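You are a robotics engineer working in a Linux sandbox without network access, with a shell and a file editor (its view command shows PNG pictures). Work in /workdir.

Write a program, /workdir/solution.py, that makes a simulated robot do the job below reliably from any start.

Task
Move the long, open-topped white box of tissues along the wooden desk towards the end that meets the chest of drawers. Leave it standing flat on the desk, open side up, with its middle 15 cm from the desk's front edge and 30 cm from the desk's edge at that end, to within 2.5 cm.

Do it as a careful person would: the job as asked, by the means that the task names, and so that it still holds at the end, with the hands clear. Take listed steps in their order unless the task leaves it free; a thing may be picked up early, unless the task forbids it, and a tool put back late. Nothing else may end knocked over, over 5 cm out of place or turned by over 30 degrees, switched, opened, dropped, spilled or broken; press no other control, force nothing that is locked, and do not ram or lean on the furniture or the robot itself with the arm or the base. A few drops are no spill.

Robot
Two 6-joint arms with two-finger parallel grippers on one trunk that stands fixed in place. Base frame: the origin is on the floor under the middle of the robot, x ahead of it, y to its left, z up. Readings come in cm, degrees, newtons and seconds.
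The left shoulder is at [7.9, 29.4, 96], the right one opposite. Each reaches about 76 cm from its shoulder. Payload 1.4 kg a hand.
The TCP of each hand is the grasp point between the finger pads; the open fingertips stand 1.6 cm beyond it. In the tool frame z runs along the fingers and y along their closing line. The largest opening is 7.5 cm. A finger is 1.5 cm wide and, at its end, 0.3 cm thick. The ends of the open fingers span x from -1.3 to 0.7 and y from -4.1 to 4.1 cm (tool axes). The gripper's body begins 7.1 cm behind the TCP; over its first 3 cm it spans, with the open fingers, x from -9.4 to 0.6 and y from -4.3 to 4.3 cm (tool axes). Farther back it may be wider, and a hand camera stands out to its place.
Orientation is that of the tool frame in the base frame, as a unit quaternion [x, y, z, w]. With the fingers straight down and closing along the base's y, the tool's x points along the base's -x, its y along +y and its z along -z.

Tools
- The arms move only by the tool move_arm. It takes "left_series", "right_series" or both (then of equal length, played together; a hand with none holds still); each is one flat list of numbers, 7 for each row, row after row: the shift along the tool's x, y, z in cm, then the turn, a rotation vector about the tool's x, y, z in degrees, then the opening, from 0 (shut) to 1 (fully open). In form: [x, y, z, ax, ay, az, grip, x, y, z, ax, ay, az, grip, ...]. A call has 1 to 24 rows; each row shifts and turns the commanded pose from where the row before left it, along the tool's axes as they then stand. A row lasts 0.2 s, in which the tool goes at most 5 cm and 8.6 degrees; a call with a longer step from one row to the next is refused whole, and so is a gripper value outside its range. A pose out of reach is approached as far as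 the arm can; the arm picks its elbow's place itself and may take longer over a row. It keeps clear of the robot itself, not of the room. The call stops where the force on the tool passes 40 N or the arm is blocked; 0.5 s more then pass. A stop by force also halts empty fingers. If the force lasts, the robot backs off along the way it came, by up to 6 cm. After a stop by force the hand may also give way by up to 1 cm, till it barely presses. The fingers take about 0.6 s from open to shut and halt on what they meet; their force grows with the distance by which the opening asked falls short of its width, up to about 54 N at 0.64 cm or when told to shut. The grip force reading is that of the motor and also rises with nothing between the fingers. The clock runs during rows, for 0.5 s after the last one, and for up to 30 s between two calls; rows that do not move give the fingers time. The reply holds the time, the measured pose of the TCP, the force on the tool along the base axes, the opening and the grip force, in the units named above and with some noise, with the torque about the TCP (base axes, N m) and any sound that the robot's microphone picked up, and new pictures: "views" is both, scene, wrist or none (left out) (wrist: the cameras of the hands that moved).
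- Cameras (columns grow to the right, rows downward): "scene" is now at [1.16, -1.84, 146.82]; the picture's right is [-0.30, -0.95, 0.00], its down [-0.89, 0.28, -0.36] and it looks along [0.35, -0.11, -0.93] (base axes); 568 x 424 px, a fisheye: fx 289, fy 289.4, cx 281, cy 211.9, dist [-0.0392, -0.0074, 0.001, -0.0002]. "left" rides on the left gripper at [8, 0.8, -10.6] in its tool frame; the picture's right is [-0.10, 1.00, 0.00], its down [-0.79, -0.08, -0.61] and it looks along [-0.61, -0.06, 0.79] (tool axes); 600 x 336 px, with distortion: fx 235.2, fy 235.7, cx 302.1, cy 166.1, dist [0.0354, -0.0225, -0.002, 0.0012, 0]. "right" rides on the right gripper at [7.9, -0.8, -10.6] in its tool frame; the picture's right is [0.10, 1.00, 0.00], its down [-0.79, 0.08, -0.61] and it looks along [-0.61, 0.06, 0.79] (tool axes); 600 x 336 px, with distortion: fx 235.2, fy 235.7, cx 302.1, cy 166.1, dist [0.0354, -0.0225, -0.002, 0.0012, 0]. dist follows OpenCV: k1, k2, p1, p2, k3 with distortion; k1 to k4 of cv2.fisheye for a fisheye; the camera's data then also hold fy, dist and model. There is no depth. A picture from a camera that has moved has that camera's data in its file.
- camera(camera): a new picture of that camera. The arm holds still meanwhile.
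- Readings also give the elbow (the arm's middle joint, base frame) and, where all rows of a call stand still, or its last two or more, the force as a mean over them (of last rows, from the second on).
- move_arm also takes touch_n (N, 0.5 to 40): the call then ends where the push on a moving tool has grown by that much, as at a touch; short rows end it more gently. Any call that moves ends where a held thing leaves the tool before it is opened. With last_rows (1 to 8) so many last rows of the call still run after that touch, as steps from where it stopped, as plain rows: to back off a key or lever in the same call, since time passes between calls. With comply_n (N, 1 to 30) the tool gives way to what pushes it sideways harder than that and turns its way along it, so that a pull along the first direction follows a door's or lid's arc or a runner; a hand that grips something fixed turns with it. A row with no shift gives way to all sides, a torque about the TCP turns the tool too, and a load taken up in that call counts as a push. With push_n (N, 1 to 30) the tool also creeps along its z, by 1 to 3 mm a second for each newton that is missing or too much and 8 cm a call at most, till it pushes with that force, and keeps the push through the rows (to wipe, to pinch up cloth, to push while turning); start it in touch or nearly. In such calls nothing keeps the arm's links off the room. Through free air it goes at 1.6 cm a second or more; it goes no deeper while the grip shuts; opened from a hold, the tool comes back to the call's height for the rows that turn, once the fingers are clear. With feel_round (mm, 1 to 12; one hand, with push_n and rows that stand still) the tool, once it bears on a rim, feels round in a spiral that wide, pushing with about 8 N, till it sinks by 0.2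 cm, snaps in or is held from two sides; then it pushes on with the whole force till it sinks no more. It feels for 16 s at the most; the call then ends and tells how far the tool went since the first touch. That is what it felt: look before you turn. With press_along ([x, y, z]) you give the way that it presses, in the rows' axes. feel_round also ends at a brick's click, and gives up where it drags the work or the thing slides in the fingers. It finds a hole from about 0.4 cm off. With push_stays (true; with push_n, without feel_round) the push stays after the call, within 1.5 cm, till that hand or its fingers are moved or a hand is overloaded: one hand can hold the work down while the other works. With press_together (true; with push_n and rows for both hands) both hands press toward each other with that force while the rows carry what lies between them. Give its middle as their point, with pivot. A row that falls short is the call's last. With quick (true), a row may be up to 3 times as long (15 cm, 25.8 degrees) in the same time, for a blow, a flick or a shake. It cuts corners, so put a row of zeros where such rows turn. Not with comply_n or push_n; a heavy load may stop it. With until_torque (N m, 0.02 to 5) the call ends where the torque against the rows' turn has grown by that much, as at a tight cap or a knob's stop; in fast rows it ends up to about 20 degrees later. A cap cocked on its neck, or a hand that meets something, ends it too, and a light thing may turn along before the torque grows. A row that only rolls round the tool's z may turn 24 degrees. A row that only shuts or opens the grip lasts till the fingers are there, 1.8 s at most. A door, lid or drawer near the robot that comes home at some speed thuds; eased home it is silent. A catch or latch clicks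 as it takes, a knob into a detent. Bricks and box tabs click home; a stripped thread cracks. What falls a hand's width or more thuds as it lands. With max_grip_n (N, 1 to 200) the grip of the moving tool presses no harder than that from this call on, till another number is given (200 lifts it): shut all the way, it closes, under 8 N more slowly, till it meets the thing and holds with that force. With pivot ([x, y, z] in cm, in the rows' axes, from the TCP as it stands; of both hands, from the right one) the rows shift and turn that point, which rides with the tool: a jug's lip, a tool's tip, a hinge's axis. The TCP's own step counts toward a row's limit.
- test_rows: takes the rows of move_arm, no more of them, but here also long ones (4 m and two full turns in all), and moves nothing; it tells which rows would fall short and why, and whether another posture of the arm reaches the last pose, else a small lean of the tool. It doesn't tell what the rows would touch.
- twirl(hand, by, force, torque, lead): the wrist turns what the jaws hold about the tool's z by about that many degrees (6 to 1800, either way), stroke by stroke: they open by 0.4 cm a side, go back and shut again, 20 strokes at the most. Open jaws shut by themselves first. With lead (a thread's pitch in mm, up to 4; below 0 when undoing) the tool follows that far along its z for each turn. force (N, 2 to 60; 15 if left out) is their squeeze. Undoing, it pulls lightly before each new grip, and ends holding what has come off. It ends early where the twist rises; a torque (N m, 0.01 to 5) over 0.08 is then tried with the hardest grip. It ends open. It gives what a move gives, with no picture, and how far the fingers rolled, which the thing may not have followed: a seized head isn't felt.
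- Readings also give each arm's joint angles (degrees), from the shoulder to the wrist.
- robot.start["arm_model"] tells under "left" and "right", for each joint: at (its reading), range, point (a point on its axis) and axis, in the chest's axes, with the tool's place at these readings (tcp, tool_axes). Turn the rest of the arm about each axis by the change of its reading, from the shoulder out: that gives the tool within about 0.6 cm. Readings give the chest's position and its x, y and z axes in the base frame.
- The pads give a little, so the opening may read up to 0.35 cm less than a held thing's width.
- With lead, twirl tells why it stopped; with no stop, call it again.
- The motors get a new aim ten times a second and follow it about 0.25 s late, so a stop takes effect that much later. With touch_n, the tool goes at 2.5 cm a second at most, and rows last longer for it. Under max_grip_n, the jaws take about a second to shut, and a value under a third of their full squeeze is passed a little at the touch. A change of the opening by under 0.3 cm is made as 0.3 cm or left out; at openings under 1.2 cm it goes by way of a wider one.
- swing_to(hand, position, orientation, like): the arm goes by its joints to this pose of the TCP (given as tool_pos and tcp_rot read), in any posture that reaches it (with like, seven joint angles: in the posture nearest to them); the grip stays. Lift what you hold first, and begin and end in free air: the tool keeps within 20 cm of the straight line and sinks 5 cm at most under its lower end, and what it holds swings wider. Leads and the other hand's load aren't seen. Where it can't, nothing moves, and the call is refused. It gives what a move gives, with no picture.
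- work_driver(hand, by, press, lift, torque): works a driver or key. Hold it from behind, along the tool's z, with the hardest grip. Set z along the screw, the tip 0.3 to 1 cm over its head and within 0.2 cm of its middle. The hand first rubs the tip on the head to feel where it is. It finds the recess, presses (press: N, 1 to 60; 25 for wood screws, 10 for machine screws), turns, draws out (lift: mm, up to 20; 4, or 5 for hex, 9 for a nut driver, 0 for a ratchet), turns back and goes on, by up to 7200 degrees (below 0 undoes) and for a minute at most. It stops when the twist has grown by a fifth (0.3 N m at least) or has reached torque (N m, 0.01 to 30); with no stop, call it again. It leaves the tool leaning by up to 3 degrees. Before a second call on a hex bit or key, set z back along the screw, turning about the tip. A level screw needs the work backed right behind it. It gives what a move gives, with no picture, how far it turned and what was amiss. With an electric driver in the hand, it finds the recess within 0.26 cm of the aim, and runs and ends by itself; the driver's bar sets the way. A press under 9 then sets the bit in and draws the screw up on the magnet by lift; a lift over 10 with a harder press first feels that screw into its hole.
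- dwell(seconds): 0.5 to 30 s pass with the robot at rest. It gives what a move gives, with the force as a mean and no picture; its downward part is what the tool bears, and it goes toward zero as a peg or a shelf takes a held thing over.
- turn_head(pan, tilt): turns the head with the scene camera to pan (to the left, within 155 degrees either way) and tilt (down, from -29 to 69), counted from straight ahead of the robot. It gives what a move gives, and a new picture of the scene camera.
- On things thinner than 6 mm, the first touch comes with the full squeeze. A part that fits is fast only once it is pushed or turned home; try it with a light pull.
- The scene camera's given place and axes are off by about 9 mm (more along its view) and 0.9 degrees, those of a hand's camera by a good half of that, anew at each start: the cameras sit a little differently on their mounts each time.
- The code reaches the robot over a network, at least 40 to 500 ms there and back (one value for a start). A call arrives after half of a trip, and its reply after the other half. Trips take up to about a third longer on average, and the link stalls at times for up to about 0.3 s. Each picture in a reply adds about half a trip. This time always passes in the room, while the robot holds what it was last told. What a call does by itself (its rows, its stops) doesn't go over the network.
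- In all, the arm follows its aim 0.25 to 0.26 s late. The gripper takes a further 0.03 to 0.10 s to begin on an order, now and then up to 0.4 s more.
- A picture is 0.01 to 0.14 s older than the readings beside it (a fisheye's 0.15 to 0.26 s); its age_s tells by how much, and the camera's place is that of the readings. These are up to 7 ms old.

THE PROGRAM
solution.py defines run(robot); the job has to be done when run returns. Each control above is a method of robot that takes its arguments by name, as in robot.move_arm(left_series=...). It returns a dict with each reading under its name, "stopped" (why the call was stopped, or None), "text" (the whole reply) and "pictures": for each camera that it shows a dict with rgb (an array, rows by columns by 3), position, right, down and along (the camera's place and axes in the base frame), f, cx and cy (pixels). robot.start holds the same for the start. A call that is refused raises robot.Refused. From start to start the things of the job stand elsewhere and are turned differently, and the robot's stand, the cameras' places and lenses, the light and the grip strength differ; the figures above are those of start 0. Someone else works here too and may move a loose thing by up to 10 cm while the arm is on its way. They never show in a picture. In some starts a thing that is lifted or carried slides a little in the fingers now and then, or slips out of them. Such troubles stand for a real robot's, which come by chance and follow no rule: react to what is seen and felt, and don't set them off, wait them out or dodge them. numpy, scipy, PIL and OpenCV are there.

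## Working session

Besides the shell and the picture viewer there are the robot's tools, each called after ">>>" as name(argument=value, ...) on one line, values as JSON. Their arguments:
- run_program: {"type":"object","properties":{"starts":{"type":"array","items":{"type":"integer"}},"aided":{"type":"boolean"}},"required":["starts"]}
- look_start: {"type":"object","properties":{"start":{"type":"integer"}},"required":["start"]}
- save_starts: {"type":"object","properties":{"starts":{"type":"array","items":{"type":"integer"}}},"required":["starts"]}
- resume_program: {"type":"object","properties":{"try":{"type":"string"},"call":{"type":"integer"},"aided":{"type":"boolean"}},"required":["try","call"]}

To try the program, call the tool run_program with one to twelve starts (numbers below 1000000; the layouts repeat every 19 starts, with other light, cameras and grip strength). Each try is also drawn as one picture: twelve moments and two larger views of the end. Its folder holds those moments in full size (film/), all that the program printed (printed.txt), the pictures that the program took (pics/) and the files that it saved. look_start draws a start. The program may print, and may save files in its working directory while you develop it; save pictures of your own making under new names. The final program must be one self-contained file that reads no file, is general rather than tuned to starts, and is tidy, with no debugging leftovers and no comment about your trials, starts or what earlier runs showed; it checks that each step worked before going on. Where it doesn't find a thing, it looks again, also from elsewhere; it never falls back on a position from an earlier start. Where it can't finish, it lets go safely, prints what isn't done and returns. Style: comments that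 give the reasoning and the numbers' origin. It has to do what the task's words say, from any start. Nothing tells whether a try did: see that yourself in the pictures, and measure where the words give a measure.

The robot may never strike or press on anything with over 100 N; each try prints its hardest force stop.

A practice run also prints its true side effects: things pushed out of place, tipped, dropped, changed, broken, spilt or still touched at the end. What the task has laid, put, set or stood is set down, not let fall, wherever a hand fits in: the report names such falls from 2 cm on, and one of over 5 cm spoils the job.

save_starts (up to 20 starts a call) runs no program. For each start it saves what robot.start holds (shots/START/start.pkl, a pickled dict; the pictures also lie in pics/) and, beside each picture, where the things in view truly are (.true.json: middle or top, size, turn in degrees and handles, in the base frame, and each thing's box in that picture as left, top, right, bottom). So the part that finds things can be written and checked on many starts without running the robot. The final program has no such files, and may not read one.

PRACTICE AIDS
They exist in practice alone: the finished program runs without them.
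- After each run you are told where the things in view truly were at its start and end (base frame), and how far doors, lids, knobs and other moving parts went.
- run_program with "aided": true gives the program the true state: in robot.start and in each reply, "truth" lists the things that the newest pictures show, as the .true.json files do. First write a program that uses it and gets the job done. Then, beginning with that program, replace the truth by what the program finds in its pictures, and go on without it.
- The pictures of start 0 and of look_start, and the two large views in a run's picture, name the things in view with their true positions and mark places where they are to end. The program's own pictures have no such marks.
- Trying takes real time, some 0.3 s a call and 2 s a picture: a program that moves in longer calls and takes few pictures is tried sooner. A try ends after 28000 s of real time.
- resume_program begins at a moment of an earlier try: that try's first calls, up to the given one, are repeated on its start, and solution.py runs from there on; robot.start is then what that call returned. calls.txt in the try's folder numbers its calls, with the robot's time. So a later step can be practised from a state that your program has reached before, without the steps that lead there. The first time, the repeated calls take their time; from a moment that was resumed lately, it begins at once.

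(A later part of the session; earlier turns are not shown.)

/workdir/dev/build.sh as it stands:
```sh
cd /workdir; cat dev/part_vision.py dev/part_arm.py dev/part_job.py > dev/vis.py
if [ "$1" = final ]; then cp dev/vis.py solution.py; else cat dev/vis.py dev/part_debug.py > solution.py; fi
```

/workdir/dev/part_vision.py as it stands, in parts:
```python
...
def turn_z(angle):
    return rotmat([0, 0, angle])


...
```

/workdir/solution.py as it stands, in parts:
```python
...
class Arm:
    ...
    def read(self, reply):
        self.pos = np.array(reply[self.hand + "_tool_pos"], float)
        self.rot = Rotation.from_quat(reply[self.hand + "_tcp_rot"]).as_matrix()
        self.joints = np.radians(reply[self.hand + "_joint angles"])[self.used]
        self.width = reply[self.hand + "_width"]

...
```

```bash
cd /workdir && sed -n '60,$p' solution.py
```

```text
def turn_z(angle):
    return rotmat([0, 0, angle])


def direction(angle):
    return np.array([np.cos(angle), np.sin(angle)])


def across(angle):
    return direction(angle + np.pi / 2)


def half_turn(angle):
    """The angle within +-90 degrees: box and gripper look the same after half a turn."""
    return (angle + np.pi / 2) % np.pi - np.pi / 2


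def limited(vector, length):
    return vector * min(1.0, length / max(np.linalg.norm(vector), 1e-9))


def level_grid(origin, angle, forward, sideways):
    """Points (x, y) whose rows step along the angle and whose columns step across it."""
    return origin + forward[:, None, None] * direction(angle) + sideways[:, None] * across(angle)


def corners(xs, ys, zs):
    return np.array(list(itertools.product(xs, ys, zs)), float)


# ------------------------------------------------------------------------------ seeing

class View:
    """A picture, with the parts that the robot itself hides marked as unknown."""

    def __init__(self, picture, robot_parts, margin_px):
        self.picture = picture
        self.position = np.array(picture["position"], float)
        self.axes = np.array([picture["right"], picture["down"], picture["along"]], float)
        # The 4 grey levels added keep the grain of dark parts out of the logarithms.
        rgb = cv2.GaussianBlur(picture["rgb"].astype(np.float32), (0, 0), 0.8) + 4
        self.light = np.log(rgb.sum(axis=2))
        # Red over blue is high on the wood and low on card and tissue. Brightness drops out
        # of it, and a colour cast only adds a constant.
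        self.warmth = np.log(rgb[..., 0] / rgb[..., 2])
        hidden = np.zeros(self.light.shape, np.uint8)
        for part in robot_parts:
            outline = np.clip(self.project(part), -3000, 3000).astype(np.int32)
            cv2.fillConvexPoly(hidden, cv2.convexHull(outline), 1)
        hidden = cv2.dilate(hidden, np.ones((2 * margin_px + 1,) * 2, np.uint8))
        self.known = 1 - hidden.astype(np.float32)

    def project(self, points):
        """Pixels of base-frame points, by OpenCV's lens models."""
        p = self.picture
        x, y, z = np.moveaxis((points - self.position) @ self.axes.T, -1, 0)
        k = p["dist"]
        if p["model"] == "fisheye":
            r = np.hypot(x, y) + 1e-9
            t = np.arctan2(r, z)
            scale = t * (1 + k[0] * t**2 + k[1] * t**4 + k[2] * t**6 + k[3] * t**8) / r
            u, v = x * scale, y * scale
        else:
            a, b = x / np.maximum(z, 0.1), y / np.maximum(z, 0.1)
            # Beyond the picture's corners the polynomial would fold points back into it.
            r2 = np.minimum(a * a + b * b, 2.5)
            scale = 1 + k[0] * r2 + k[1] * r2**2 + k[4] * r2**3
            u = a * (scale + 2 * k[3] * np.clip(a, -2, 2)) + k[3] * r2
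            v = b * (scale + 2 * k[2] * np.clip(b, -2, 2)) + k[2] * r2
            u, v = u + 2 * k[2] * np.clip(a * b, -2, 2), v + 2 * k[3] * np.clip(a * b, -2, 2)
        return np.stack([p["cx"] + p["f"] * u, p["cy"] + p["fy"] * v], axis=-1)

    def grid(self, origin, angle, forward, sideways, height=0.0):
        """Pixels of a level grid at this height over the desk."""
        xy = level_grid(origin, angle, forward, sideways)
        return self.project(np.dstack([xy, np.full(xy.shape[:2], DESK_Z + height)]))


def sample(image, pixels):
    """The image's values at a 2-D array of pixels; 0 outside it."""
    return cv2.remap(image, np.clip(pixels, -9, 9999).astype(np.float32), None, cv2.INTER_LINEAR)


def edge_steps(view, wood, origin, angle, forward, sideways):
    """How much brighter it is 0.5 cm ahead than 0.5 cm back, where both are wood."""
    ahead, back = (view.grid(origin, angle, forward + d, sideways) for d in (0.5, -0.5))
    step = sample(view.light, ahead) - sample(view.light, back)
    return step * sample(wood, ahead) * sample(wood, back)


def find_edge(view, wood, origin, angles, forward, sideways):
    """The straight edge where darker, upright wood gives way to the lit desk top.

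    Returns (strength, a point on it, angle of its normal into the desk).
    """
    best = (-1.0, origin, 0.0)
    for angle in angles:
        # Clipped, so that a long edge wins over a short, strong one.
        steps = edge_steps(view, wood, origin, angle, forward, sideways)
        strength = np.clip(steps, -0.4, 0.4).mean(axis=1)
        if strength.max() > best[0]:
            best = (strength.max(), origin + forward[strength.argmax()] * direction(angle), angle)
    strength, point, angle = best
    # Find the step anew on each 3 cm of the edge, and lay a line through these places.
    near = np.arange(-1.5, 1.51, 0.1)
    steps = cv2.blur(edge_steps(view, wood, point, angle, near, sideways), (3, 3))
    clear = steps.max(axis=0) > 0.2
    if clear.sum() < 10:
        return 0.0, point, angle
    along, off = sideways[clear], near[steps.argmax(axis=0)][clear]
    weights = np.ones(len(off))
    for _ in range(6):
        slope, shift = np.polyfit(along, off, 1, w=weights)
        weights = 1 / np.hypot(1, (off - shift - slope * along) / 0.15)
    middle = along.mean()
    point = point + (shift + slope * middle) * direction(angle) + middle * across(angle)
    return strength, point, angle - np.arctan(slope)


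class Desk:
    """The front edge and the end at the chest, each as a point and a normal into the desk."""

    def __init__(self, front, end):
        self.normals = np.array([direction(front[1]), direction(end[1])])
        self.offsets = np.sum(self.normals * [front[0], end[0]], axis=1) - [EDGE_ROUNDING, 0]
        self.goal = np.linalg.solve(self.normals, self.offsets + [FROM_FRONT, FROM_END])

    def distances(self, xy):
        """From the front edge and from the end."""
        return xy @ self.normals.T - self.offsets


def find_desk(view):
    """The desk in a picture of the head camera, or None."""
    levels = np.clip(view.warmth * 100, 0, 255).astype(np.uint8)
    cut, _ = cv2.threshold(levels[view.known > 0][None], 0, 1, cv2.THRESH_OTSU)
    wood = (cv2.GaussianBlur(levels, (0, 0), 1.5) > cut) * view.known
    # The front edge faces the robot and lies within its arms' reach.
    strength, front, inward = find_edge(view, wood, np.zeros(2), np.radians(np.arange(-30, 30.1, 1)),
                                        np.arange(15, 70, 0.3), np.arange(-60, 40, 1.0))
    # Wood that faces the light is about half as bright again (0.4); its grain gives under 0.1.
    if strength < 0.15:
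        return None
    # Only the end at the chest has wood beyond it; at a free end there would be floor.
    depths = np.arange(3, 38, 1.0)
    ends = [find_edge(view, wood, front, inward - side * np.radians([88, 90, 92]),
                      np.arange(-110, 10, 0.3), side * depths) for side in (1, -1)]
    strength, end, lengthwise = max(ends, key=lambda edge: edge[0])
    return Desk((front, inward), (end, lengthwise)) if strength >= 0.15 else None


def search_box(view, centre, reach, headings, desk=None):
    """Rough poses of the most box-like pale patches within reach of the centre, best first."""
    cell = 0.5
    ticks = np.arange(-reach - 16, reach + 16, cell)
    half = np.round(BOX_FOOT / cell).astype(int)
    patches = []
    for heading in headings:
        # A place on the desk is under the box only if the whole column over it looks pale.
        # That leaves the box's footprint, and wipes out flat things: glare and cables.
        columns = [view.grid(centre, heading, ticks, ticks, h) for h in (0.6, 3.5, 6.5)]
        warmth = np.max([sample(view.warmth, c) for c in columns], axis=0)
        known = np.min([sample(view.known, c) for c in columns], axis=0)

        def patch(size, shift=(0, 0)):
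            """Mean warmth and known share of a rectangle at a shift from each cell."""
            kernel = (int(size[1]), int(size[0]))
            total, share = (np.roll(cv2.blur(a, kernel), np.negative(shift), (0, 1))
                            for a in (warmth * known, known))
            return total / np.maximum(share, 1e-3), share

        # Each of the four sides has to be pale within and wood without.
        inside, _ = patch(2 * half - 3)
        score = 0
        for axis, sign in itertools.product((0, 1), (1, -1)):
            out = sign * np.eye(2, dtype=int)[axis]
            size = np.where(out, 5, 2 * half - 3)
            inner, inner_share = patch(size, out * (half - 3))
            outer, outer_share = patch(size, out * (half + 3))
            trust = np.minimum(np.minimum(inner_share, outer_share) / 0.3, 1)
            score = score + trust * np.clip(outer - np.maximum(inner, inside), -0.3, 0.6) / 4
        xy = level_grid(centre, heading, ticks, ticks)
        allowed = np.linalg.norm(xy - centre, axis=2) <= reach
        if desk is not None:
            allowed &= (desk.distances(xy) > 0).all(axis=2) & (xy[..., 0] < FARTHEST)
        # Card and wood differ by about 0.5 in warmth; two hidden sides leave half of that.
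        score = np.where(allowed & (score > 0.2), score, 0).astype(np.float32)
        peaks = (score > 0) & (score == cv2.dilate(score, np.ones((7, 7))))
        for index in zip(*np.nonzero(peaks)):
            patches.append((score[index], np.array([*xy[index], heading])))
    # The best few of each place, so that a large pale thing (a bag) cannot crowd out the box.
    poses = []
    for _, pose in sorted(patches, key=lambda patch: -patch[0]):
        if sum(np.linalg.norm(pose[:2] - other[:2]) < 10 for other in poses) < 3:
            poses.append(pose)
    return poses[:12]


def box_frame(state):
    """Foot middle and axes for the state (x, y, heading, rise, tilt about x, tilt about y)."""
    return (np.array([state[0], state[1], DESK_Z + state[3]]),
            rotmat([state[4], state[5], 0]) @ turn_z(state[2]))


def outline_points(eye):
    """Points along the outline as seen from the eye, and their edges' directions (box axes)."""
    ring = np.array([[1, 1], [-1, 1], [-1, -1], [1, -1]])
    foot = np.c_[ring * BOX_FOOT, np.zeros(4)]
    rim = np.c_[ring * BOX_RIM, np.full(4, BOX_HEIGHT)]
    outward = np.cross(np.roll(foot, -1, axis=0) - foot, rim - foot)
    faces_eye = np.sum(outward * (eye - foot), axis=1) > 0
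    edges = []
    for i in range(4):
        level = foot if faces_eye[i] else rim
        edges.append((level[i], level[(i + 1) % 4]))
        if faces_eye[i] != faces_eye[i - 1]:
            edges.append((foot[i], rim[i]))
    points, tangents = [], []
    for a, b in edges:
        length = np.linalg.norm(b - a)
        # The corners are left out: the flaps gape there.
        for s in np.arange(1.0, length - 0.9, 0.5):
            points.append(a + (b - a) * s / length)
            tangents.append((b - a) / length)
    return np.array(points), np.array(tangents)


def fit_box(view, pose, freedom):
    """Lay the box's outline on the pale-to-wood edges of the picture.

    freedom is how far rise and tilt may be off. Returns the state (see box_frame) and the
    share of the outline that was found again.
    """
    first = np.r_[pose, 0, 0, 0]
    spread = np.r_[3.0, 3.0, 0.2, freedom[0], freedom[1], freedom[1]]
    state = first.copy()

    def pixels(state, points):
        origin, axes = box_frame(state)
        return view.project(points @ axes.T + origin)

    for reach in (2.0, 1.5, 1.0, 0.7, 0.7):
        origin, axes = box_frame(state)
        eye = (view.position - origin) @ axes
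        points, tangents = outline_points(eye)
        at, middle = pixels(state, points), pixels(state, np.array([0, 0, BOX_HEIGHT / 2]))
        # The outline's normals in the picture, pointing outward and 1 cm long.
        px_per_cm = view.picture["f"] / np.linalg.norm(points - eye, axis=1)
        normals = (pixels(state, points + 0.1 * tangents) - at)[:, ::-1] * [1, -1]
        normals *= np.sign(np.sum(normals * (at - middle), axis=1))[:, None]
        normals *= (px_per_cm / np.linalg.norm(normals, axis=1))[:, None]
        offsets = np.linspace(-reach, reach, 41)
        lines = at[:, None] + offsets[None, :, None] * normals[:, None]
        # The edge is where warmth grows most over 0.5 cm; a quarter of card to wood will do.
        ends = [lines + d * normals[:, None] for d in (0.25, -0.25)]
        known = sample(view.known, ends[0]) * sample(view.known, ends[1]) > 0.99
        growth = (sample(view.warmth, ends[0]) - sample(view.warmth, ends[1])) * known
        growth = cv2.GaussianBlur(growth, (0, 0), sigmaX=3.0 / reach, sigmaY=0.7)
        gap = offsets[growth.argmax(axis=1)] - BLEED_PX / px_per_cm
        found = (growth.max(axis=1) > 0.12) & known[:, 15:26].all(axis=1)
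        # How far (cm) each point goes outward for a change in each part of the state.
        shifts = np.array([(pixels(state + d, points) - at) / 1e-3 for d in np.eye(6) * 1e-3])
        slopes = (np.sum(shifts * normals, axis=2) / px_per_cm**2).T
        change = np.zeros(6)
        for _ in range(5):
            # Edges that belong to something else lose their say; 0.3 cm is the card's waviness.
            weights = found / (1 + ((gap - slopes @ change) / (0.3 * reach)) ** 2) / 0.3**2
            change = np.linalg.solve(slopes.T @ (slopes * weights[:, None]) + np.diag(spread**-2),
                                     slopes.T @ (weights * gap) + (first - state) / spread**2)
        state = state + change
    return state, np.mean(found & (np.abs(gap - slopes @ change) < 0.4))


def best_fit(view, poses, freedom):
    fits = (fit_box(view, pose, freedom) for pose in poses)
    return max(fits, key=lambda fit: fit[1], default=(None, 0.0))


# ------------------------------------------------------------------------------ the arms

def hand_axes(heading, lean):
    """Fingers down, leaning forward by lean degrees, closing across the heading."""
    return turn_z(heading) @ rotmat([0, -np.radians(lean), 0]) @ np.diag([-1.0, 1.0, -1.0])


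class Arm:
    """One arm: its kinematics, its last readings and its moves in the base frame."""

    def __init__(self, robot, hand):
        self.robot, self.hand = robot, hand
        self.side = 1 if hand == "left" else -1
        model = robot.start["arm_model"][hand]
        chest, axes = np.array(robot.start["chest position"]), np.array(robot.start["chest axes"])
        self.used = [i for i, axis in enumerate(model["axis"]) if any(axis)]
        self.model_joints = np.radians(model["at"])[self.used]
        self.ranges = np.radians(model["range"])[self.used]
        self.points = np.array(model["point"])[self.used] @ axes + chest
        self.axes = np.array(model["axis"])[self.used] @ axes
        self.model_pos = np.array(model["tcp"]) @ axes + chest
        self.model_rot = (np.array(model["tool_axes"]) @ axes).T
        self.read(robot.start)
        self.grip = 1.0

    def read(self, reply):
        self.pos = np.array(reply[self.hand + "_tool_pos"], float)
        self.rot = Rotation.from_quat(reply[self.hand + "_tcp_rot"]).as_matrix()
        self.joints = np.radians(reply[self.hand + "_joint angles"])[self.used]
< truncated lines 310-353 >
...   cube = corners(*[(-1, 1)] * 3)
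        ball = np.vstack([cube / np.sqrt(3), np.eye(3), -np.eye(3)])
        tool = np.array([[-4.4, 0, -9], [9, 0, -11]]) @ self.rot.T + self.pos
        links = [(points[1], points[2], 6.5), (points[2], points[3], 5.5),
                 (points[3], tool[0], 5.5), (tool[0], tool[1], 2.5)]
        return self.finger_parts() + [np.vstack([a + r * ball, b + r * ball]) for a, b, r in links]

    def play(self, rows, **options):
        """Run the rows, 24 to a call. True if nothing stopped them."""
        for first in range(0, len(rows), 24):
            series = np.ravel(rows[first:first + 24]).tolist()
            reply = self.robot.move_arm(**{self.hand + "_series": series}, **options)
            self.read(reply)
            if reply["stopped"]:
                print(f"{self.hand} arm: {reply['stopped']}")
                return False
        return True

    def move(self, pos, rot, step=4.0, round_shoulder=False, **options):
        """Go from the measured pose to this one, straight or on an arc round the shoulder.

        Counting from the measured pose takes up what the soft joints trailed so far.
        """
        shoulder = self.points[0] * [1, 1, 0]
        ends = np.array([self.pos, pos]) - shoulder
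        if round_shoulder:
            x, y, z = ends.T
            ends = np.c_[np.hypot(x, y), np.arctan2(y, x), z]

        def path(count):
            p = np.linspace(*ends, count + 1)
            return np.c_[p[:, :1] * direction(p[:, 1]).T, p[:, 2]] if round_shoulder else p

        turn = rotvec(self.rot.T @ rot)
        longest = 20 * np.linalg.norm(np.diff(path(20), axis=0), axis=1).max()
        # A row may turn by 8.6 degrees at most.
        count = int(np.ceil(max(1, longest / step, np.degrees(np.linalg.norm(turn)) / 7)))
        turn /= count
        rows = [[*(shift @ self.rot @ rotmat(turn * i)), *np.degrees(turn), self.grip]
                for i, shift in enumerate(np.diff(path(count), axis=0))]
        # A last row of rest lets the arm catch up before anything is read or seen.
        return self.play(rows + [[0] * 6 + [self.grip]], **options)

    def set_grip(self, grip, **options):
        self.grip = grip
        return self.play([[0] * 6 + [grip]] * 2, **options)

    def holds_card(self):
        """Empty fingers get to the opening asked for; the card keeps them wider."""
        return PINCH_OPENING + 0.07 < self.width < 1.5

    def park(self):
        """Let go and swing out beside the robot, out of the head camera's view. True if there.

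        Each step is taken only once the readings show that the one before has worked.
        """
        pos = np.array([14.0, 55.0 * self.side, DESK_Z + 25])
        rot = hand_axes(np.radians(75) * self.side, 0)
        for _ in range(6):
            if self.grip < 1 or self.width < FULL_OPENING / 2:
                self.set_grip(1.0)
            elif self.pos[2] < DESK_Z + BOX_HEIGHT + 6:
                # Out of the box along the fingers' own length, till their tips are well over it.
                fingers, rise = self.rot[:, 2], DESK_Z + BOX_HEIGHT + 9 - self.pos[2]
                self.move(self.pos + fingers * rise / fingers[2], self.rot, step=2)
            elif np.linalg.norm(self.pos - pos) < 5:
                return True
            elif not self.move(pos, rot, round_shoulder=True):
                # Something is in the way, so pass over it.
                self.move(self.pos + [0, 0, 8], self.rot)
        return False


# ------------------------------------------------------------------------------ planning

def wall_middle(box, wall):
    """The middle of a wall (0 and 2 are the short ones), seen from above."""
    return box[:2] + BOX_FOOT[wall % 2] * direction(box[2] + wall * np.pi / 2)


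def pinch_pose(box, wall, lean):
    """The fingers close across the wall; leaning within its plane only adds reach."""
    heading = half_turn(box[2] + (wall - 1) * np.pi / 2)
    return np.r_[wall_middle(box, wall), DESK_Z + BOX_HEIGHT - PINCH_DEPTH], hand_axes(heading, lean)


def look_pose(box, wall, lean):
    """Drawn back till the hand's camera has the whole box in view over the fingertips."""
    _, rot = pinch_pose(box, wall, lean)
    target = np.r_[box[:2] + 0.6 * (wall_middle(box, wall) - box[:2]), DESK_Z + BOX_HEIGHT / 2]
    return target + rot @ [3, 0, -17], rot


def plan_slide(arms, box, goal):
    """The arm, wall and lean that take the box farthest toward the goal, and where it gets."""
    path = np.linspace(box, goal, int(np.ceil(np.linalg.norm(goal[:2] - box[:2]) / 2)) + 1)
    plans = []
    # Lean of the fingers and least bend of the elbow. A bend of 55 degrees keeps 3 cm of reach
    # in hand for the head camera's error; the last two are for a box far back on the desk.
    postures = [(15, 55), (25, 55), (35, 55), (45, 45), (52, 15)]
    for arm, wall, (lean, bend) in itertools.product(arms, range(4), postures):
        # An arm takes the wall that faces its own side, and goes only a little past the robot's
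        # middle: farther over, it would hide the box from the head camera.
        if arm.side * np.sin(box[2] + wall * np.pi / 2) < 0.6:
            continue
        joints = arm.solve(*look_pose(box, wall, lean), bend)
        reached = 0
        for pose in path:
            pos, rot = pinch_pose(pose, wall, lean)
            if joints is None or arm.side * pos[1] < -4:
                break
            joints = arm.solve(pos, rot, bend, joints)
            reached += joints is not None
        if reached > 1:
            # Each 2 cm of way left counts 1 and a further pinch 15. A steep lean brings the
            # hand's camera low over the desk, so it is taken only for a real gain.
            left = len(path) - reached
            cost = left + 15 * (left > 0) + (lean - 15) ** 2 / 30
            plans.append((cost, arm, wall, lean, path[reached - 1]))
    return min(plans, key=lambda plan: plan[0])[1:] if plans else None


# ------------------------------------------------------------------------------ the job

class Job:
    def __init__(self, robot):
        self.robot = robot
        self.arms = [Arm(robot, "left"), Arm(robot, "right")]
        self.desk = None
        # How much nearer to the desk top the head camera is than its data say.
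        self.nearer = 0.0

    def head_view(self):
        picture = self.robot.camera(camera="scene")["pictures"]["scene"]
        view = View(picture, [part for arm in self.arms for part in arm.all_parts()], margin_px=4)
        view.position[2] -= self.nearer
        return view

    def survey(self):
        """Find the desk's edges and the upright box, turning the head if need be; or None."""
        for pan, tilt in HEAD_POSES:
            self.robot.turn_head(pan=pan, tilt=tilt)
            # A fisheye picture is up to 0.26 s old, so take a new one with the head at rest.
            view = self.head_view()
            self.desk = find_desk(view) or self.desk
            if self.desk is None:
                continue
            # All that the two arms can reach, and the box at any heading.
            headings = np.radians(np.arange(0, 180, 10))
            poses = search_box(view, np.array([45.0, 0.0]), 70, headings, self.desk)
            state, share = best_fit(view, poses, HEAD_ERROR)
            # A pale thing of another shape matches under half of the outline, and one of another
            # size only when raised or sunk by far more than the camera's error.
            if share >= 0.5 and abs(self.nearer + state[3]) < 6:
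                # A box that seems raised is only nearer, and so is the desk round it. Each cm of
                # that would falsify the 30 cm by 0.4 cm, so measure the edges anew.
                self.nearer += state[3]
                view.position[2] -= state[3]
                self.desk = find_desk(view) or self.desk
                return state[:3]
        return None

    def track(self, expected):
        """The partly hidden box's pose by the head camera, near where it should be; or None."""
        view = self.head_view()
        headings = expected[2] + np.radians([-10, 0, 10])
        poses = search_box(view, expected[:2], MOVED_AT_MOST, headings, self.desk)
        state, share = best_fit(view, poses + [expected], FLAT)
        # It takes a third of the outline, more than one side, to fix a pose.
        if share < 0.33:
            return None
        return np.r_[state[:2], expected[2] + half_turn(state[2] - expected[2])]

    def has_moved(self, box):
        """Whether the box has left its place, by more than a partial view can be off."""
        seen = self.track(box)
        return seen is not None and np.linalg.norm(seen[:2] - box[:2]) > 1.5

    def look_from_hand(self, arm, box, wall, lean):
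        """The pinch pose in the hand's own reckoning, or None if its camera finds no box there."""
        pos, rot = look_pose(box, wall, lean)
        for step_back in (0, 4):
            if not arm.move(pos - step_back * rot[:, 2], rot, round_shoulder=True):
                return None
            picture = self.robot.camera(camera=arm.hand)["pictures"][arm.hand]
            view = View(picture, arm.finger_parts(), margin_px=6)
            poses = search_box(view, box[:2], MOVED_AT_MOST, box[2] + np.radians([-15, 0, 15]))
            state, share = best_fit(view, poses + [box], HAND_ERROR)
            # The two cameras' errors add up to some 4 cm; beyond that the box has been moved.
            if share >= 0.45 and np.linalg.norm(state[:2] - box[:2]) < 5:
                origin, axes = box_frame(state)
                middle = wall_middle(np.zeros(3), wall)
                pos = origin + axes @ np.r_[middle, BOX_HEIGHT - PINCH_DEPTH]
                usual_pos, rot = pinch_pose(state[:3], wall, lean)
                # The fingertips' height is read to some millimetres, so follow the fit no farther.
                pos[2] = np.clip(pos[2], usual_pos[2] - 1, usual_pos[2] + 0.5)
                return pos, rot
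        return None

    def pinch(self, arm, box, wall, lean):
        """Take the wall between the fingers. True if it is there."""
        pose = self.look_from_hand(arm, box, wall, lean)
        if pose is None:
            print("The hand's camera does not find the box in its place.")
            return False
        pos, rot = pose
        # Halt with the fingertips just over the rim, and again astride the wall, to see that
        # nobody has moved the box. The joints' friction shows in the force with up to 15 N,
        # so the limit for a touch lies above that.
        for back, options in ((6, dict(step=2.5)), (0, dict(step=1, touch_n=18))):
            if not arm.move(pos - back * rot[:, 2], rot, **options):
                return False
            if self.has_moved(box):
                print("The box has been moved.")
                return False
        arm.set_grip(PINCH_OPENING / FULL_OPENING, max_grip_n=PINCH_FORCE)
        if not arm.holds_card():
            print("The fingers have closed on nothing.")
            return False
        return True

    def slide(self, arm, box, wall, target, precision):
        """Slide the pinched box to the target, in stretches, each set by a new look at the box."""
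        height, axes = arm.pos[2], arm.rot
        # Within 1 cm of full stretch (a bend under 35 degrees) the arm lags and overshoots.
        bend = min(35, np.degrees(arm.joints[2]) - 5)
        for _ in range(10):
            # Where the arm hides too much of the box, the hand's own way stands in for a look.
            seen = self.track(box)
            if seen is not None and np.linalg.norm(seen[:2] - box[:2]) > 5:
                print("The box has not followed the hand.")
                return
            box = box if seen is None else seen
            distance = np.linalg.norm(target[:2] - box[:2])
            if distance < precision:
                return
            start_pos, start_twist = arm.pos, rotvec(arm.rot @ axes.T)[2]
            # The longest stretch within reach. At the height of the pinch the desk bears the box.
            for length in (15, 8, 4, 2, 1):
                way = (target - box) * min(1.0, length / distance)
                shift = wall_middle(box + way, wall) - wall_middle(box, wall)
                pos, rot = np.r_[start_pos[:2] + shift, height], turn_z(start_twist + way[2]) @ axes
                if arm.solve(pos, rot, bend, arm.joints) is not None:
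                    break
            else:
                return
            if not arm.move(pos, rot, step=1.5):
                return
            if not arm.holds_card():
                print("The box has slipped from the fingers.")
                return
            # The wall has gone and turned with the hand; that tells where the box should be.
            held = wall_middle(box, wall) + (arm.pos - start_pos)[:2]
            heading = box[2] + rotvec(arm.rot @ axes.T)[2] - start_twist
            box = np.r_[held - wall_middle(np.r_[0, 0, heading], wall), heading]

    def work(self):
        """Look, slide and look again till the box is in place. Returns what is amiss, if any."""
        heading = None
        for rounds_left in range(ROUNDS, -1, -1):
            if not all([arm.park() for arm in self.arms]):
                return "a hand could not be drawn clear, and the box's place is unchecked"
            box = self.survey()
            if box is None:
                return "the desk's edges or the upright box could not be found"
            # Nothing asks for a turn, so the box keeps the heading it was found with.
            heading = box[2] if heading is None else heading
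            goal = np.r_[self.desk.goal, box[2] + half_turn(heading - box[2])]
            off = np.linalg.norm(goal[:2] - box[:2])
            print("The box's middle is {:.1f} cm from the front edge and {:.1f} cm from the end."
                  .format(*self.desk.distances(box[:2])))
            plan = plan_slide(self.arms, box, goal) if off > CLOSE_ENOUGH and rounds_left else None
            if plan is None:
                return None if off <= TOLERANCE else f"the box is still {off:.1f} cm from its place"
            arm, wall, lean, target = plan
            if self.pinch(arm, box, wall, lean):
                # The soft joints answer to no step under 0.3 cm; a halt on the way may be rough.
                self.slide(arm, box, wall, target, 0.35 if np.allclose(target, goal) else 2.5)


def run(robot):
    job = Job(robot)
    try:
        amiss = job.work()
    except robot.Refused as refusal:
        amiss = f"the robot refused a step ({refusal})"
        for arm in job.arms:
            try:
                arm.park()
            except robot.Refused:
                print(f"The {arm.hand} hand could not be drawn back.")
    print(f"Not done: {amiss}." if amiss else "Done: the box is in its place, the hands are clear.")
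```

```bash
cd /workdir && python - <<'EOF'
def edit(p,pairs):
    s=open(p).read()
    for a,b in pairs:
        assert s.count(a)==1,(p,a,s.count(a))
        s=s.replace(a,b)
    open(p,'w').write(s)
edit('dev/part_vision.py',[('np.radians(np.arange(-30, 30.1, 1)),','np.radians(np.arange(-30, 31)),')])
edit('dev/part_job.py',[('''                pos, rot = np.r_[start_pos[:2] + shift, height], turn_z(start_twist + way[2]) @ axes
''','''                pos = np.r_[start_pos[:2] + shift, height]
                rot = turn_z(start_twist + way[2]) @ axes
''')])
EOF
sh dev/build.sh final; awk 'length>100{print FNR": "$0}' solution.py; python -c "import solution"; grep -n -E "open\(|pickle|truth|start [0-9]|debug" solution.py; wc -l solution.py; md5sum solution.py
```

```text
495:     return np.r_[wall_middle(box, wall), DESK_Z + BOX_HEIGHT - PINCH_DEPTH], hand_axes(heading, lean)
704 solution.py
1733edb6d3e866cb033bb58d97e4da6a  solution.py
```

>>> run_program(starts=[114,115,116,117,118,119,120,121,122,123,124,125])

```text
start 114: the program ran to its end; ended at 85 s after 39 calls; force stops 0; side effects: none; picture: runs/011_start114/film.png
truly, at the start (base frame, cm): tissue box middle [50.5, -20.8, 78.6], turned -90.0 degrees; desk front strip top [49.5, -45.0, 75.0], turned -90.0 degrees; pencil drawer middle [56.2, 26.5, 64.4], slid to 0.0 (shut 0.0, open 31.2)
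truly, at the end (base frame, cm): tissue box middle [50.6, 20.5, 78.6], turned -92.0 degrees; desk front strip top [49.5, -45.0, 75.0], turned -90.0 degrees
truly, parts that move: pencil drawer slides from 0 (shut) to 312 (open) mm: 0 at the start, 0 to 0 on the way, 0 at the end; cable drawer slides from 0 (shut) to 312 (open) mm: 0 at the start, 0 to 0 on the way, 0 at the end; top desk drawer slides from 0 (shut) to 343 (open) mm: 0 at the start, 0 to 0 on the way, 0 at the end; front tripod leg turns from 0 (shut) to 55 (open) degrees: -0 at the start, -0 to -0 on the way, -0 at the end; lower tripod leg turns from 0 (shut) to 55 (open) degrees: -0 at the start, -0 to -0 on the way, -0 at the end; rear tripod leg turns from 0 (shut) to 55 (open) degrees: -0 at the start, -0 to -0 on the way, -0 at the end
The box's middle is 14.7 cm from the front edge and 70.4 cm from the end.
The box's middle is 15.4 cm from the front edge and 41.8 cm from the end.
The box's middle is 14.7 cm from the front edge and 29.5 cm from the end.
Done: the box is in its place, the hands are clear.

start 115: the program ran to its end; ended at 71 s after 42 calls; force stops 0; side effects: none; picture: runs/011_start115/film.png
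truly, at the start (base frame, cm): tissue box middle [56.1, -11.9, 78.6], turned -90.0 degrees; desk front strip top [54.5, -40.0, 75.0], turned -90.0 degrees
truly, at the end (base frame, cm): tissue box middle [55.4, 25.4, 78.6], turned -91.0 degrees; desk front strip top [54.5, -40.0, 75.0], turned -90.0 degrees
truly, parts that move: cable drawer slides from 0 (shut) to 312 (open) mm: 0 at the start, 0 to 0 on the way, 0 at the end; front tripod leg turns from 0 (shut) to 55 (open) degrees: -0 at the start, -0 to -0 on the way, -0 at the end; lower tripod leg turns from 0 (shut) to 55 (open) degrees: -0 at the start, -0 to -0 on the way, -0 at the end; rear tripod leg turns from 0 (shut) to 55 (open) degrees: -0 at the start, -0 to -0 on the way, -0 at the end; top desk drawer slides from 0 (shut) to 343 (open) mm: 0 at the start, 0 to 0 on the way, 0 at the end; pencil drawer slides from 0 (shut) to 312 (open) mm: 0 at the start, 0 to 0 on the way, 0 at the end; hard case clasp turns from 0 (shut) to 100 (open) degrees: 0 at the start, 0 to 0 on the way, 0 at the end
The box's middle is 15.5 cm from the front edge and 67.4 cm from the end.
The box's middle is 15.3 cm from the front edge and 53.6 cm from the end.
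The box's middle is 14.5 cm from the front edge and 29.6 cm from the end.
Done: the box is in its place, the hands are clear.

start 116: the program ran to its end; ended at 75 s after 41 calls; force stops 0; side effects: none; picture: runs/011_start116/film.png
truly, at the start (base frame, cm): tissue box middle [47.8, -26.0, 78.6], turned -90.0 degrees; desk front strip top [49.5, -40.0, 75.0], turned -90.0 degrees
truly, at the end (base frame, cm): tissue box middle [51.0, 25.8, 78.6], turned -91.0 degrees; desk front strip top [49.5, -40.0, 75.0], turned -90.0 degrees
truly, parts that move: cable drawer slides from 0 (shut) to 312 (open) mm: 0 at the start, 0 to 0 on the way, 0 at the end; top desk drawer slides from 0 (shut) to 343 (open) mm: 0 at the start, 0 to 0 on the way, 0 at the end; front tripod leg turns from 0 (shut) to 55 (open) degrees: -0 at the start, -0 to -0 on the way, -0 at the end; lower tripod leg turns from 0 (shut) to 55 (open) degrees: -0 at the start, -0 to -0 on the way, -0 at the end; hard case clasp turns from 0 (shut) to 100 (open) degrees: 0 at the start, 0 to 0 on the way, 0 at the end; rear tripod leg turns from 0 (shut) to 55 (open) degrees: -0 at the start, -0 to -0 on the way, -0 at the end; pencil drawer slides from 0 (shut) to 312 (open) mm: 0 at the start, 0 to 0 on the way, 0 at the end
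The box's middle is 11.9 cm from the front edge and 81.4 cm from the end.
The box's middle is 14.2 cm from the front edge and 48.0 cm from the end.
The box's middle is 14.8 cm from the front edge and 29.3 cm from the end.
Done: the box is in its place, the hands are clear.

start 117: the program ran to its end; ended at 76 s after 40 calls; force stops 0; side effects: none; picture: runs/011_start117/film.png
truly, at the start (base frame, cm): tissue box middle [57.1, -29.3, 78.6], turned -90.0 degrees; desk front strip top [49.5, -45.0, 75.0], turned -90.0 degrees; pencil drawer middle [56.2, 26.5, 64.4], slid to 0.0 (shut 0.0, open 31.2); top desk drawer middle [57.3, -65.0, 59.9], slid to 0.0 (shut 0.0, open 34.3); plug of reel number fifteen middle [68.8, -68.6, 77.2], turned 6.0 degrees; plug charger middle [71.2, -55.0, 76.2], turned -86.0 degrees
truly, at the end (base frame, cm): tissue box middle [50.6, 20.4, 78.6], turned -92.0 degrees; desk front strip top [49.5, -45.0, 75.0], turned -90.0 degrees
truly, parts that move: pencil drawer slides from 0 (shut) to 312 (open) mm: 0 at the start, 0 to 0 on the way, 0 at the end; top desk drawer slides from 0 (shut) to 343 (open) mm: 0 at the start, 0 to 0 on the way, 0 at the end; cable drawer slides from 0 (shut) to 312 (open) mm: 0 at the start, 0 to 0 on the way, 0 at the end; kettle switch turns from 0 (shut) to 14 (open) degrees: 0 at the start, 0 to 0 on the way, 0 at the end; front tripod leg turns from 0 (shut) to 55 (open) degrees: -0 at the start, -0 to -0 on the way, -0 at the end; lower tripod leg turns from 0 (shut) to 55 (open) degrees: -0 at the start, -0 to -0 on the way, -0 at the end; rear tripod leg turns from 0 (shut) to 55 (open) degrees: -0 at the start, -0 to -0 on the way, -0 at the end
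The box's middle is 21.5 cm from the front edge and 79.4 cm from the end.
The box's middle is 16.8 cm from the front edge and 44.1 cm from the end.
The box's middle is 14.6 cm from the front edge and 29.5 cm from the end.
Done: the box is in its place, the hands are clear.

start 118: the program ran to its end; ended at 69 s after 36 calls; force stops 0; side effects: none; picture: runs/011_start118/film.png
truly, at the start (base frame, cm): tissue box middle [62.3, -8.9, 78.6], turned -90.0 degrees; desk front strip top [54.5, -40.0, 75.0], turned -90.0 degrees
truly, at the end (base frame, cm): tissue box middle [55.6, 25.1, 78.6], turned -91.0 degrees; desk front strip top [54.5, -40.0, 75.0], turned -90.0 degrees
truly, parts that move: cable drawer slides from 0 (shut) to 312 (open) mm: 0 at the start, 0 to 0 on the way, 0 at the end; front tripod leg turns from 0 (shut) to 55 (open) degrees: -0 at the start, -0 to -0 on the way, -0 at the end; lower tripod leg turns from 0 (shut) to 55 (open) degrees: -0 at the start, -0 to -0 on the way, -0 at the end; rear tripod leg turns from 0 (shut) to 55 (open) degrees: -0 at the start, -0 to -0 on the way, -0 at the end; hard case clasp turns from 0 (shut) to 100 (open) degrees: 0 at the start, 0 to 0 on the way, 0 at the end; drum of reel number fifteen turns from 0 (shut) to 360 (open) degrees: -29 at the start, -29 to -29 on the way, -29 at the end; pencil drawer slides from 0 (shut) to 312 (open) mm: 0 at the start, 0 to 0 on the way, 0 at the end
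The box's middle is 22.1 cm from the front edge and 64.8 cm from the end.
The box's middle is 20.9 cm from the front edge and 57.1 cm from the end.
The box's middle is 14.7 cm from the front edge and 29.8 cm from the end.
Done: the box is in its place, the hands are clear.

start 119: the program ran to its end; ended at 50 s after 28 calls; force stops 0; side effects: none; picture: runs/011_start119/film.png
truly, at the start (base frame, cm): tissue box middle [45.1, -15.3, 78.6], turned -90.0 degrees; desk front strip top [49.5, -45.0, 75.0], turned -90.0 degrees; pencil drawer middle [56.2, 26.5, 64.4], slid to 0.0 (shut 0.0, open 31.2)
truly, at the end (base frame, cm): tissue box middle [50.4, 20.2, 78.6], turned -91.0 degrees; desk front strip top [49.5, -45.0, 75.0], turned -90.0 degrees
truly, parts that move: pencil drawer slides from 0 (shut) to 312 (open) mm: 0 at the start, 0 to 0 on the way, 0 at the end; cable drawer slides from 0 (shut) to 312 (open) mm: 0 at the start, 0 to 0 on the way, 0 at the end; front tripod leg turns from 0 (shut) to 55 (open) degrees: -0 at the start, -0 to -0 on the way, -0 at the end; lower tripod leg turns from 0 (shut) to 55 (open) degrees: -0 at the start, -0 to -0 on the way, -0 at the end; rear tripod leg turns from 0 (shut) to 55 (open) degrees: -0 at the start, -0 to -0 on the way, -0 at the end; hard case clasp turns from 0 (shut) to 100 (open) degrees: 0 at the start, 0 to 0 on the way, 0 at the end
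The box's middle is 9.3 cm from the front edge and 65.0 cm from the end.
The box's middle is 14.5 cm from the front edge and 30.0 cm from the end.
Done: the box is in its place, the hands are clear.

start 120: the program ran to its end; ended at 48 s after 26 calls; force stops 0; side effects: none; picture: runs/011_start120/film.png
truly, at the start (base frame, cm): tissue box middle [58.4, -36.0, 78.6], turned -90.0 degrees; desk front strip top [49.5, -50.0, 75.0], turned -90.0 degrees; pencil drawer middle [56.2, 21.5, 64.4], slid to 0.0 (shut 0.0, open 31.2); left drawstring middle [75.1, 2.5, 78.2]; front tripod leg middle [76.5, -0.2, 76.9], turned to -0.0 degrees (shut 0.0, open 55.0); right drawstring middle [75.7, -4.6, 78.4]; lower tripod leg middle [77.0, -0.2, 75.6], turned to -0.0 degrees (shut 0.0, open 55.0); hard case clasp middle [78.9, -1.2, 82.7], turned to 0.0 degrees (shut 0.0, open 100.0); rear tripod leg middle [77.9, -0.3, 76.7], turned to -0.0 degrees (shut 0.0, open 55.0)
truly, at the end (base frame, cm): tissue box middle [51.2, 14.4, 78.6], turned -89.0 degrees; desk front strip top [49.5, -50.0, 75.0], turned -90.0 degrees
truly, parts that move: pencil drawer slides from 0 (shut) to 312 (open) mm: 0 at the start, 0 to 0 on the way, 0 at the end; front tripod leg turns from 0 (shut) to 55 (open) degrees: -0 at the start, -0 to -0 on the way, -0 at the end; lower tripod leg turns from 0 (shut) to 55 (open) degrees: -0 at the start, -0 to -0 on the way, -0 at the end; hard case clasp turns from 0 (shut) to 100 (open) degrees: 0 at the start, 0 to 0 on the way, 0 at the end; rear tripod leg turns from 0 (shut) to 55 (open) degrees: -0 at the start, -0 to -0 on the way, -0 at the end; cable drawer slides from 0 (shut) to 312 (open) mm: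 0 at the start, 0 to 0 on the way, 0 at the end; top desk drawer slides from 0 (shut) to 343 (open) mm: 0 at the start, 0 to 0 on the way, 0 at the end; kettle switch turns from 0 (shut) to 14 (open) degrees: 0 at the start, 0 to 0 on the way, 0 at the end
The box's middle is 22.8 cm from the front edge and 80.9 cm from the end.
The box's middle is 15.3 cm from the front edge and 30.3 cm from the end.
Done: the box is in its place, the hands are clear.

start 121: the program ran to its end; ended at 68 s after 37 calls; force stops 0; side effects: none; picture: runs/011_start121/film.png
truly, at the start (base frame, cm): tissue box middle [46.2, -35.0, 78.6], turned -90.0 degrees; desk front strip top [49.5, -50.0, 75.0], turned -90.0 degrees
truly, at the end (base frame, cm): tissue box middle [51.0, 15.0, 78.6], turned -91.0 degrees; desk front strip top [49.5, -50.0, 75.0], turned -90.0 degrees
truly, parts that move: cable drawer slides from 0 (shut) to 312 (open) mm: 0 at the start, 0 to 0 on the way, 0 at the end; top desk drawer slides from 0 (shut) to 343 (open) mm: 0 at the start, 0 to 0 on the way, 0 at the end; front tripod leg turns from 0 (shut) to 55 (open) degrees: -0 at the start, -0 to -0 on the way, -0 at the end; lower tripod leg turns from 0 (shut) to 55 (open) degrees: -0 at the start, -0 to -0 on the way, -0 at the end; hard case clasp turns from 0 (shut) to 100 (open) degrees: 0 at the start, 0 to 0 on the way, 0 at the end; pencil drawer slides from 0 (shut) to 312 (open) mm: 0 at the start, 0 to 0 on the way, 0 at the end
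The box's middle is 10.5 cm from the front edge and 79.7 cm from the end.
The box's middle is 15.1 cm from the front edge and 29.8 cm from the end.
Done: the box is in its place, the hands are clear.

start 122: the program ran to its end; ended at 106 s after 47 calls; force stops 0; side effects: none; picture: runs/011_start122/film.png
truly, at the start (base frame, cm): tissue box middle [59.9, -12.5, 78.6], turned -90.0 degrees; desk front strip top [54.5, -50.0, 75.0], turned -90.0 degrees; cable drawer middle [61.2, -23.7, 64.4], slid to 0.0 (shut 0.0, open 31.2); pencil drawer middle [61.2, 21.5, 64.4], slid to 0.0 (shut 0.0, open 31.2)
truly, at the end (base frame, cm): tissue box middle [55.4, 15.3, 78.6], turned -92.0 degrees; desk front strip top [54.5, -50.0, 75.0], turned -90.0 degrees
truly, parts that move: cable drawer slides from 0 (shut) to 312 (open) mm: 0 at the start, 0 to 0 on the way, 0 at the end; pencil drawer slides from 0 (shut) to 312 (open) mm: 0 at the start, 0 to 0 on the way, 0 at the end; front tripod leg turns from 0 (shut) to 55 (open) degrees: -0 at the start, -0 to -0 on the way, -0 at the end; lower tripod leg turns from 0 (shut) to 55 (open) degrees: -0 at the start, -0 to -0 on the way, -0 at the end; rear tripod leg turns from 0 (shut) to 55 (open) degrees: -0 at the start, -0 to -0 on the way, -0 at the end; hard case clasp turns from 0 (shut) to 100 (open) degrees: 0 at the start, 0 to 0 on the way, 0 at the end; drum of reel number fifteen turns from 0 (shut) to 360 (open) degrees: -29 at the start, -29 to -29 on the way, -29 at the end
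The box's middle is 19.8 cm from the front edge and 58.5 cm from the end.
The box has been moved.
The box's middle is 23.3 cm from the front edge and 62.6 cm from the end.
The box's middle is 15.5 cm from the front edge and 32.5 cm from the end.
The box's middle is 14.6 cm from the front edge and 29.8 cm from the end.
Done: the box is in its place, the hands are clear.

start 123: the program ran to its end; ended at 96 s after 46 calls; force stops 0; side effects: none; picture: runs/011_start123/film.png
truly, at the start (base frame, cm): tissue box middle [55.6, -35.3, 78.6], turned -90.0 degrees; desk front strip top [54.5, -50.0, 75.0], turned -90.0 degrees
truly, at the end (base frame, cm): tissue box middle [55.6, 15.6, 78.6], turned -91.0 degrees; desk front strip top [54.5, -50.0, 75.0], turned -90.0 degrees
truly, parts that move: cable drawer slides from 0 (shut) to 312 (open) mm: 0 at the start, 0 to 0 on the way, 0 at the end; top desk drawer slides from 0 (shut) to 343 (open) mm: 0 at the start, 0 to 0 on the way, 0 at the end; front tripod leg turns from 0 (shut) to 55 (open) degrees: -0 at the start, -0 to -0 on the way, -0 at the end; lower tripod leg turns from 0 (shut) to 55 (open) degrees: -0 at the start, -0 to -0 on the way, -0 at the end; hard case clasp turns from 0 (shut) to 100 (open) degrees: 0 at the start, 0 to 0 on the way, 0 at the end; rear tripod leg turns from 0 (shut) to 55 (open) degrees: -0 at the start, -0 to -0 on the way, -0 at the end; pencil drawer slides from 0 (shut) to 312 (open) mm: 0 at the start, 0 to 0 on the way, 0 at the end
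The box's middle is 14.9 cm from the front edge and 80.5 cm from the end.
The box's middle is 15.2 cm from the front edge and 42.2 cm from the end.
The box's middle is 14.7 cm from the front edge and 29.3 cm from the end.
Done: the box is in its place, the hands are clear.

start 124: the program ran to its end; ended at 43 s after 24 calls; force stops 0; side effects: none; picture: runs/011_start124/film.png
truly, at the start (base frame, cm): tissue box middle [53.0, -6.1, 78.6], turned -90.0 degrees; desk front strip top [44.5, -40.0, 75.0], turned -90.0 degrees; plug charger middle [66.2, -50.0, 76.2], turned -86.0 degrees; plug of reel number fifteen middle [63.8, -63.5, 77.2], turned 6.0 degrees; top desk drawer middle [52.3, -60.0, 59.9], slid to 0.0 (shut 0.0, open 34.3); pencil drawer middle [51.2, 31.5, 64.4], slid to 0.0 (shut 0.0, open 31.2); cable drawer middle [51.2, -13.7, 64.4], slid to 0.0 (shut 0.0, open 31.2); left drawstring middle [70.1, 12.5, 78.2]
truly, at the end (base frame, cm): tissue box middle [45.7, 25.6, 78.6], turned -91.0 degrees; desk front strip top [44.5, -40.0, 75.0], turned -90.0 degrees
truly, parts that move: top desk drawer slides from 0 (shut) to 343 (open) mm: 0 at the start, 0 to 0 on the way, 0 at the end; pencil drawer slides from 0 (shut) to 312 (open) mm: 0 at the start, 0 to 0 on the way, 0 at the end; cable drawer slides from 0 (shut) to 312 (open) mm: 0 at the start, 0 to 0 on the way, 0 at the end; hard case clasp turns from 0 (shut) to 100 (open) degrees: 0 at the start, 0 to 0 on the way, 0 at the end; front tripod leg turns from 0 (shut) to 55 (open) degrees: -0 at the start, -0 to -0 on the way, -0 at the end; lower tripod leg turns from 0 (shut) to 55 (open) degrees: -0 at the start, -0 to -0 on the way, -0 at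 the end; rear tripod leg turns from 0 (shut) to 55 (open) degrees: -0 at the start, -0 to -0 on the way, -0 at the end
The box's middle is 22.4 cm from the front edge and 61.4 cm from the end.
The box's middle is 14.6 cm from the front edge and 29.2 cm from the end.
Done: the box is in its place, the hands are clear.

start 125: the program ran to its end; ended at 87 s after 46 calls; force stops 0; side effects: none; picture: runs/011_start125/film.png
truly, at the start (base frame, cm): tissue box middle [61.5, -30.9, 78.6], turned -90.0 degrees; desk front strip top [54.5, -45.0, 75.0], turned -90.0 degrees; pencil drawer middle [61.2, 26.5, 64.4], slid to 0.0 (shut 0.0, open 31.2); left drawstring middle [80.1, 7.5, 78.2]
truly, at the end (base frame, cm): tissue box middle [55.7, 20.8, 78.6], turned -92.0 degrees; desk front strip top [54.5, -45.0, 75.0], turned -90.0 degrees
truly, parts that move: pencil drawer slides from 0 (shut) to 312 (open) mm: 0 at the start, 0 to 0 on the way, 0 at the end; cable drawer slides from 0 (shut) to 312 (open) mm: 0 at the start, 0 to 0 on the way, 0 at the end; top desk drawer slides from 0 (shut) to 343 (open) mm: 0 at the start, 0 to 0 on the way, 0 at the end; kettle switch turns from 0 (shut) to 14 (open) degrees: 0 at the start, 0 to 0 on the way, 0 at the end; drum of reel number fifteen turns from 0 (shut) to 360 (open) degrees: -29 at the start, -29 to -29 on the way, -29 at the end; front tripod leg turns from 0 (shut) to 55 (open) degrees: -0 at the start, -0 to -0 on the way, -0 at the end; hard case clasp turns from 0 (shut) to 100 (open) degrees: 0 at the start, 0 to 0 on the way, 0 at the end; lower tripod leg turns from 0 (shut) to 55 (open) degrees: -0 at the start, -0 to -0 on the way, -0 at the end
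The box's middle is 21.0 cm from the front edge and 81.9 cm from the end.
The box has been moved.
The box's middle is 22.9 cm from the front edge and 76.3 cm from the end.
The box's middle is 16.5 cm from the front edge and 48.2 cm from the end.
The box's middle is 14.8 cm from the front edge and 29.3 cm from the end.
Done: the box is in its place, the hands are clear.
```

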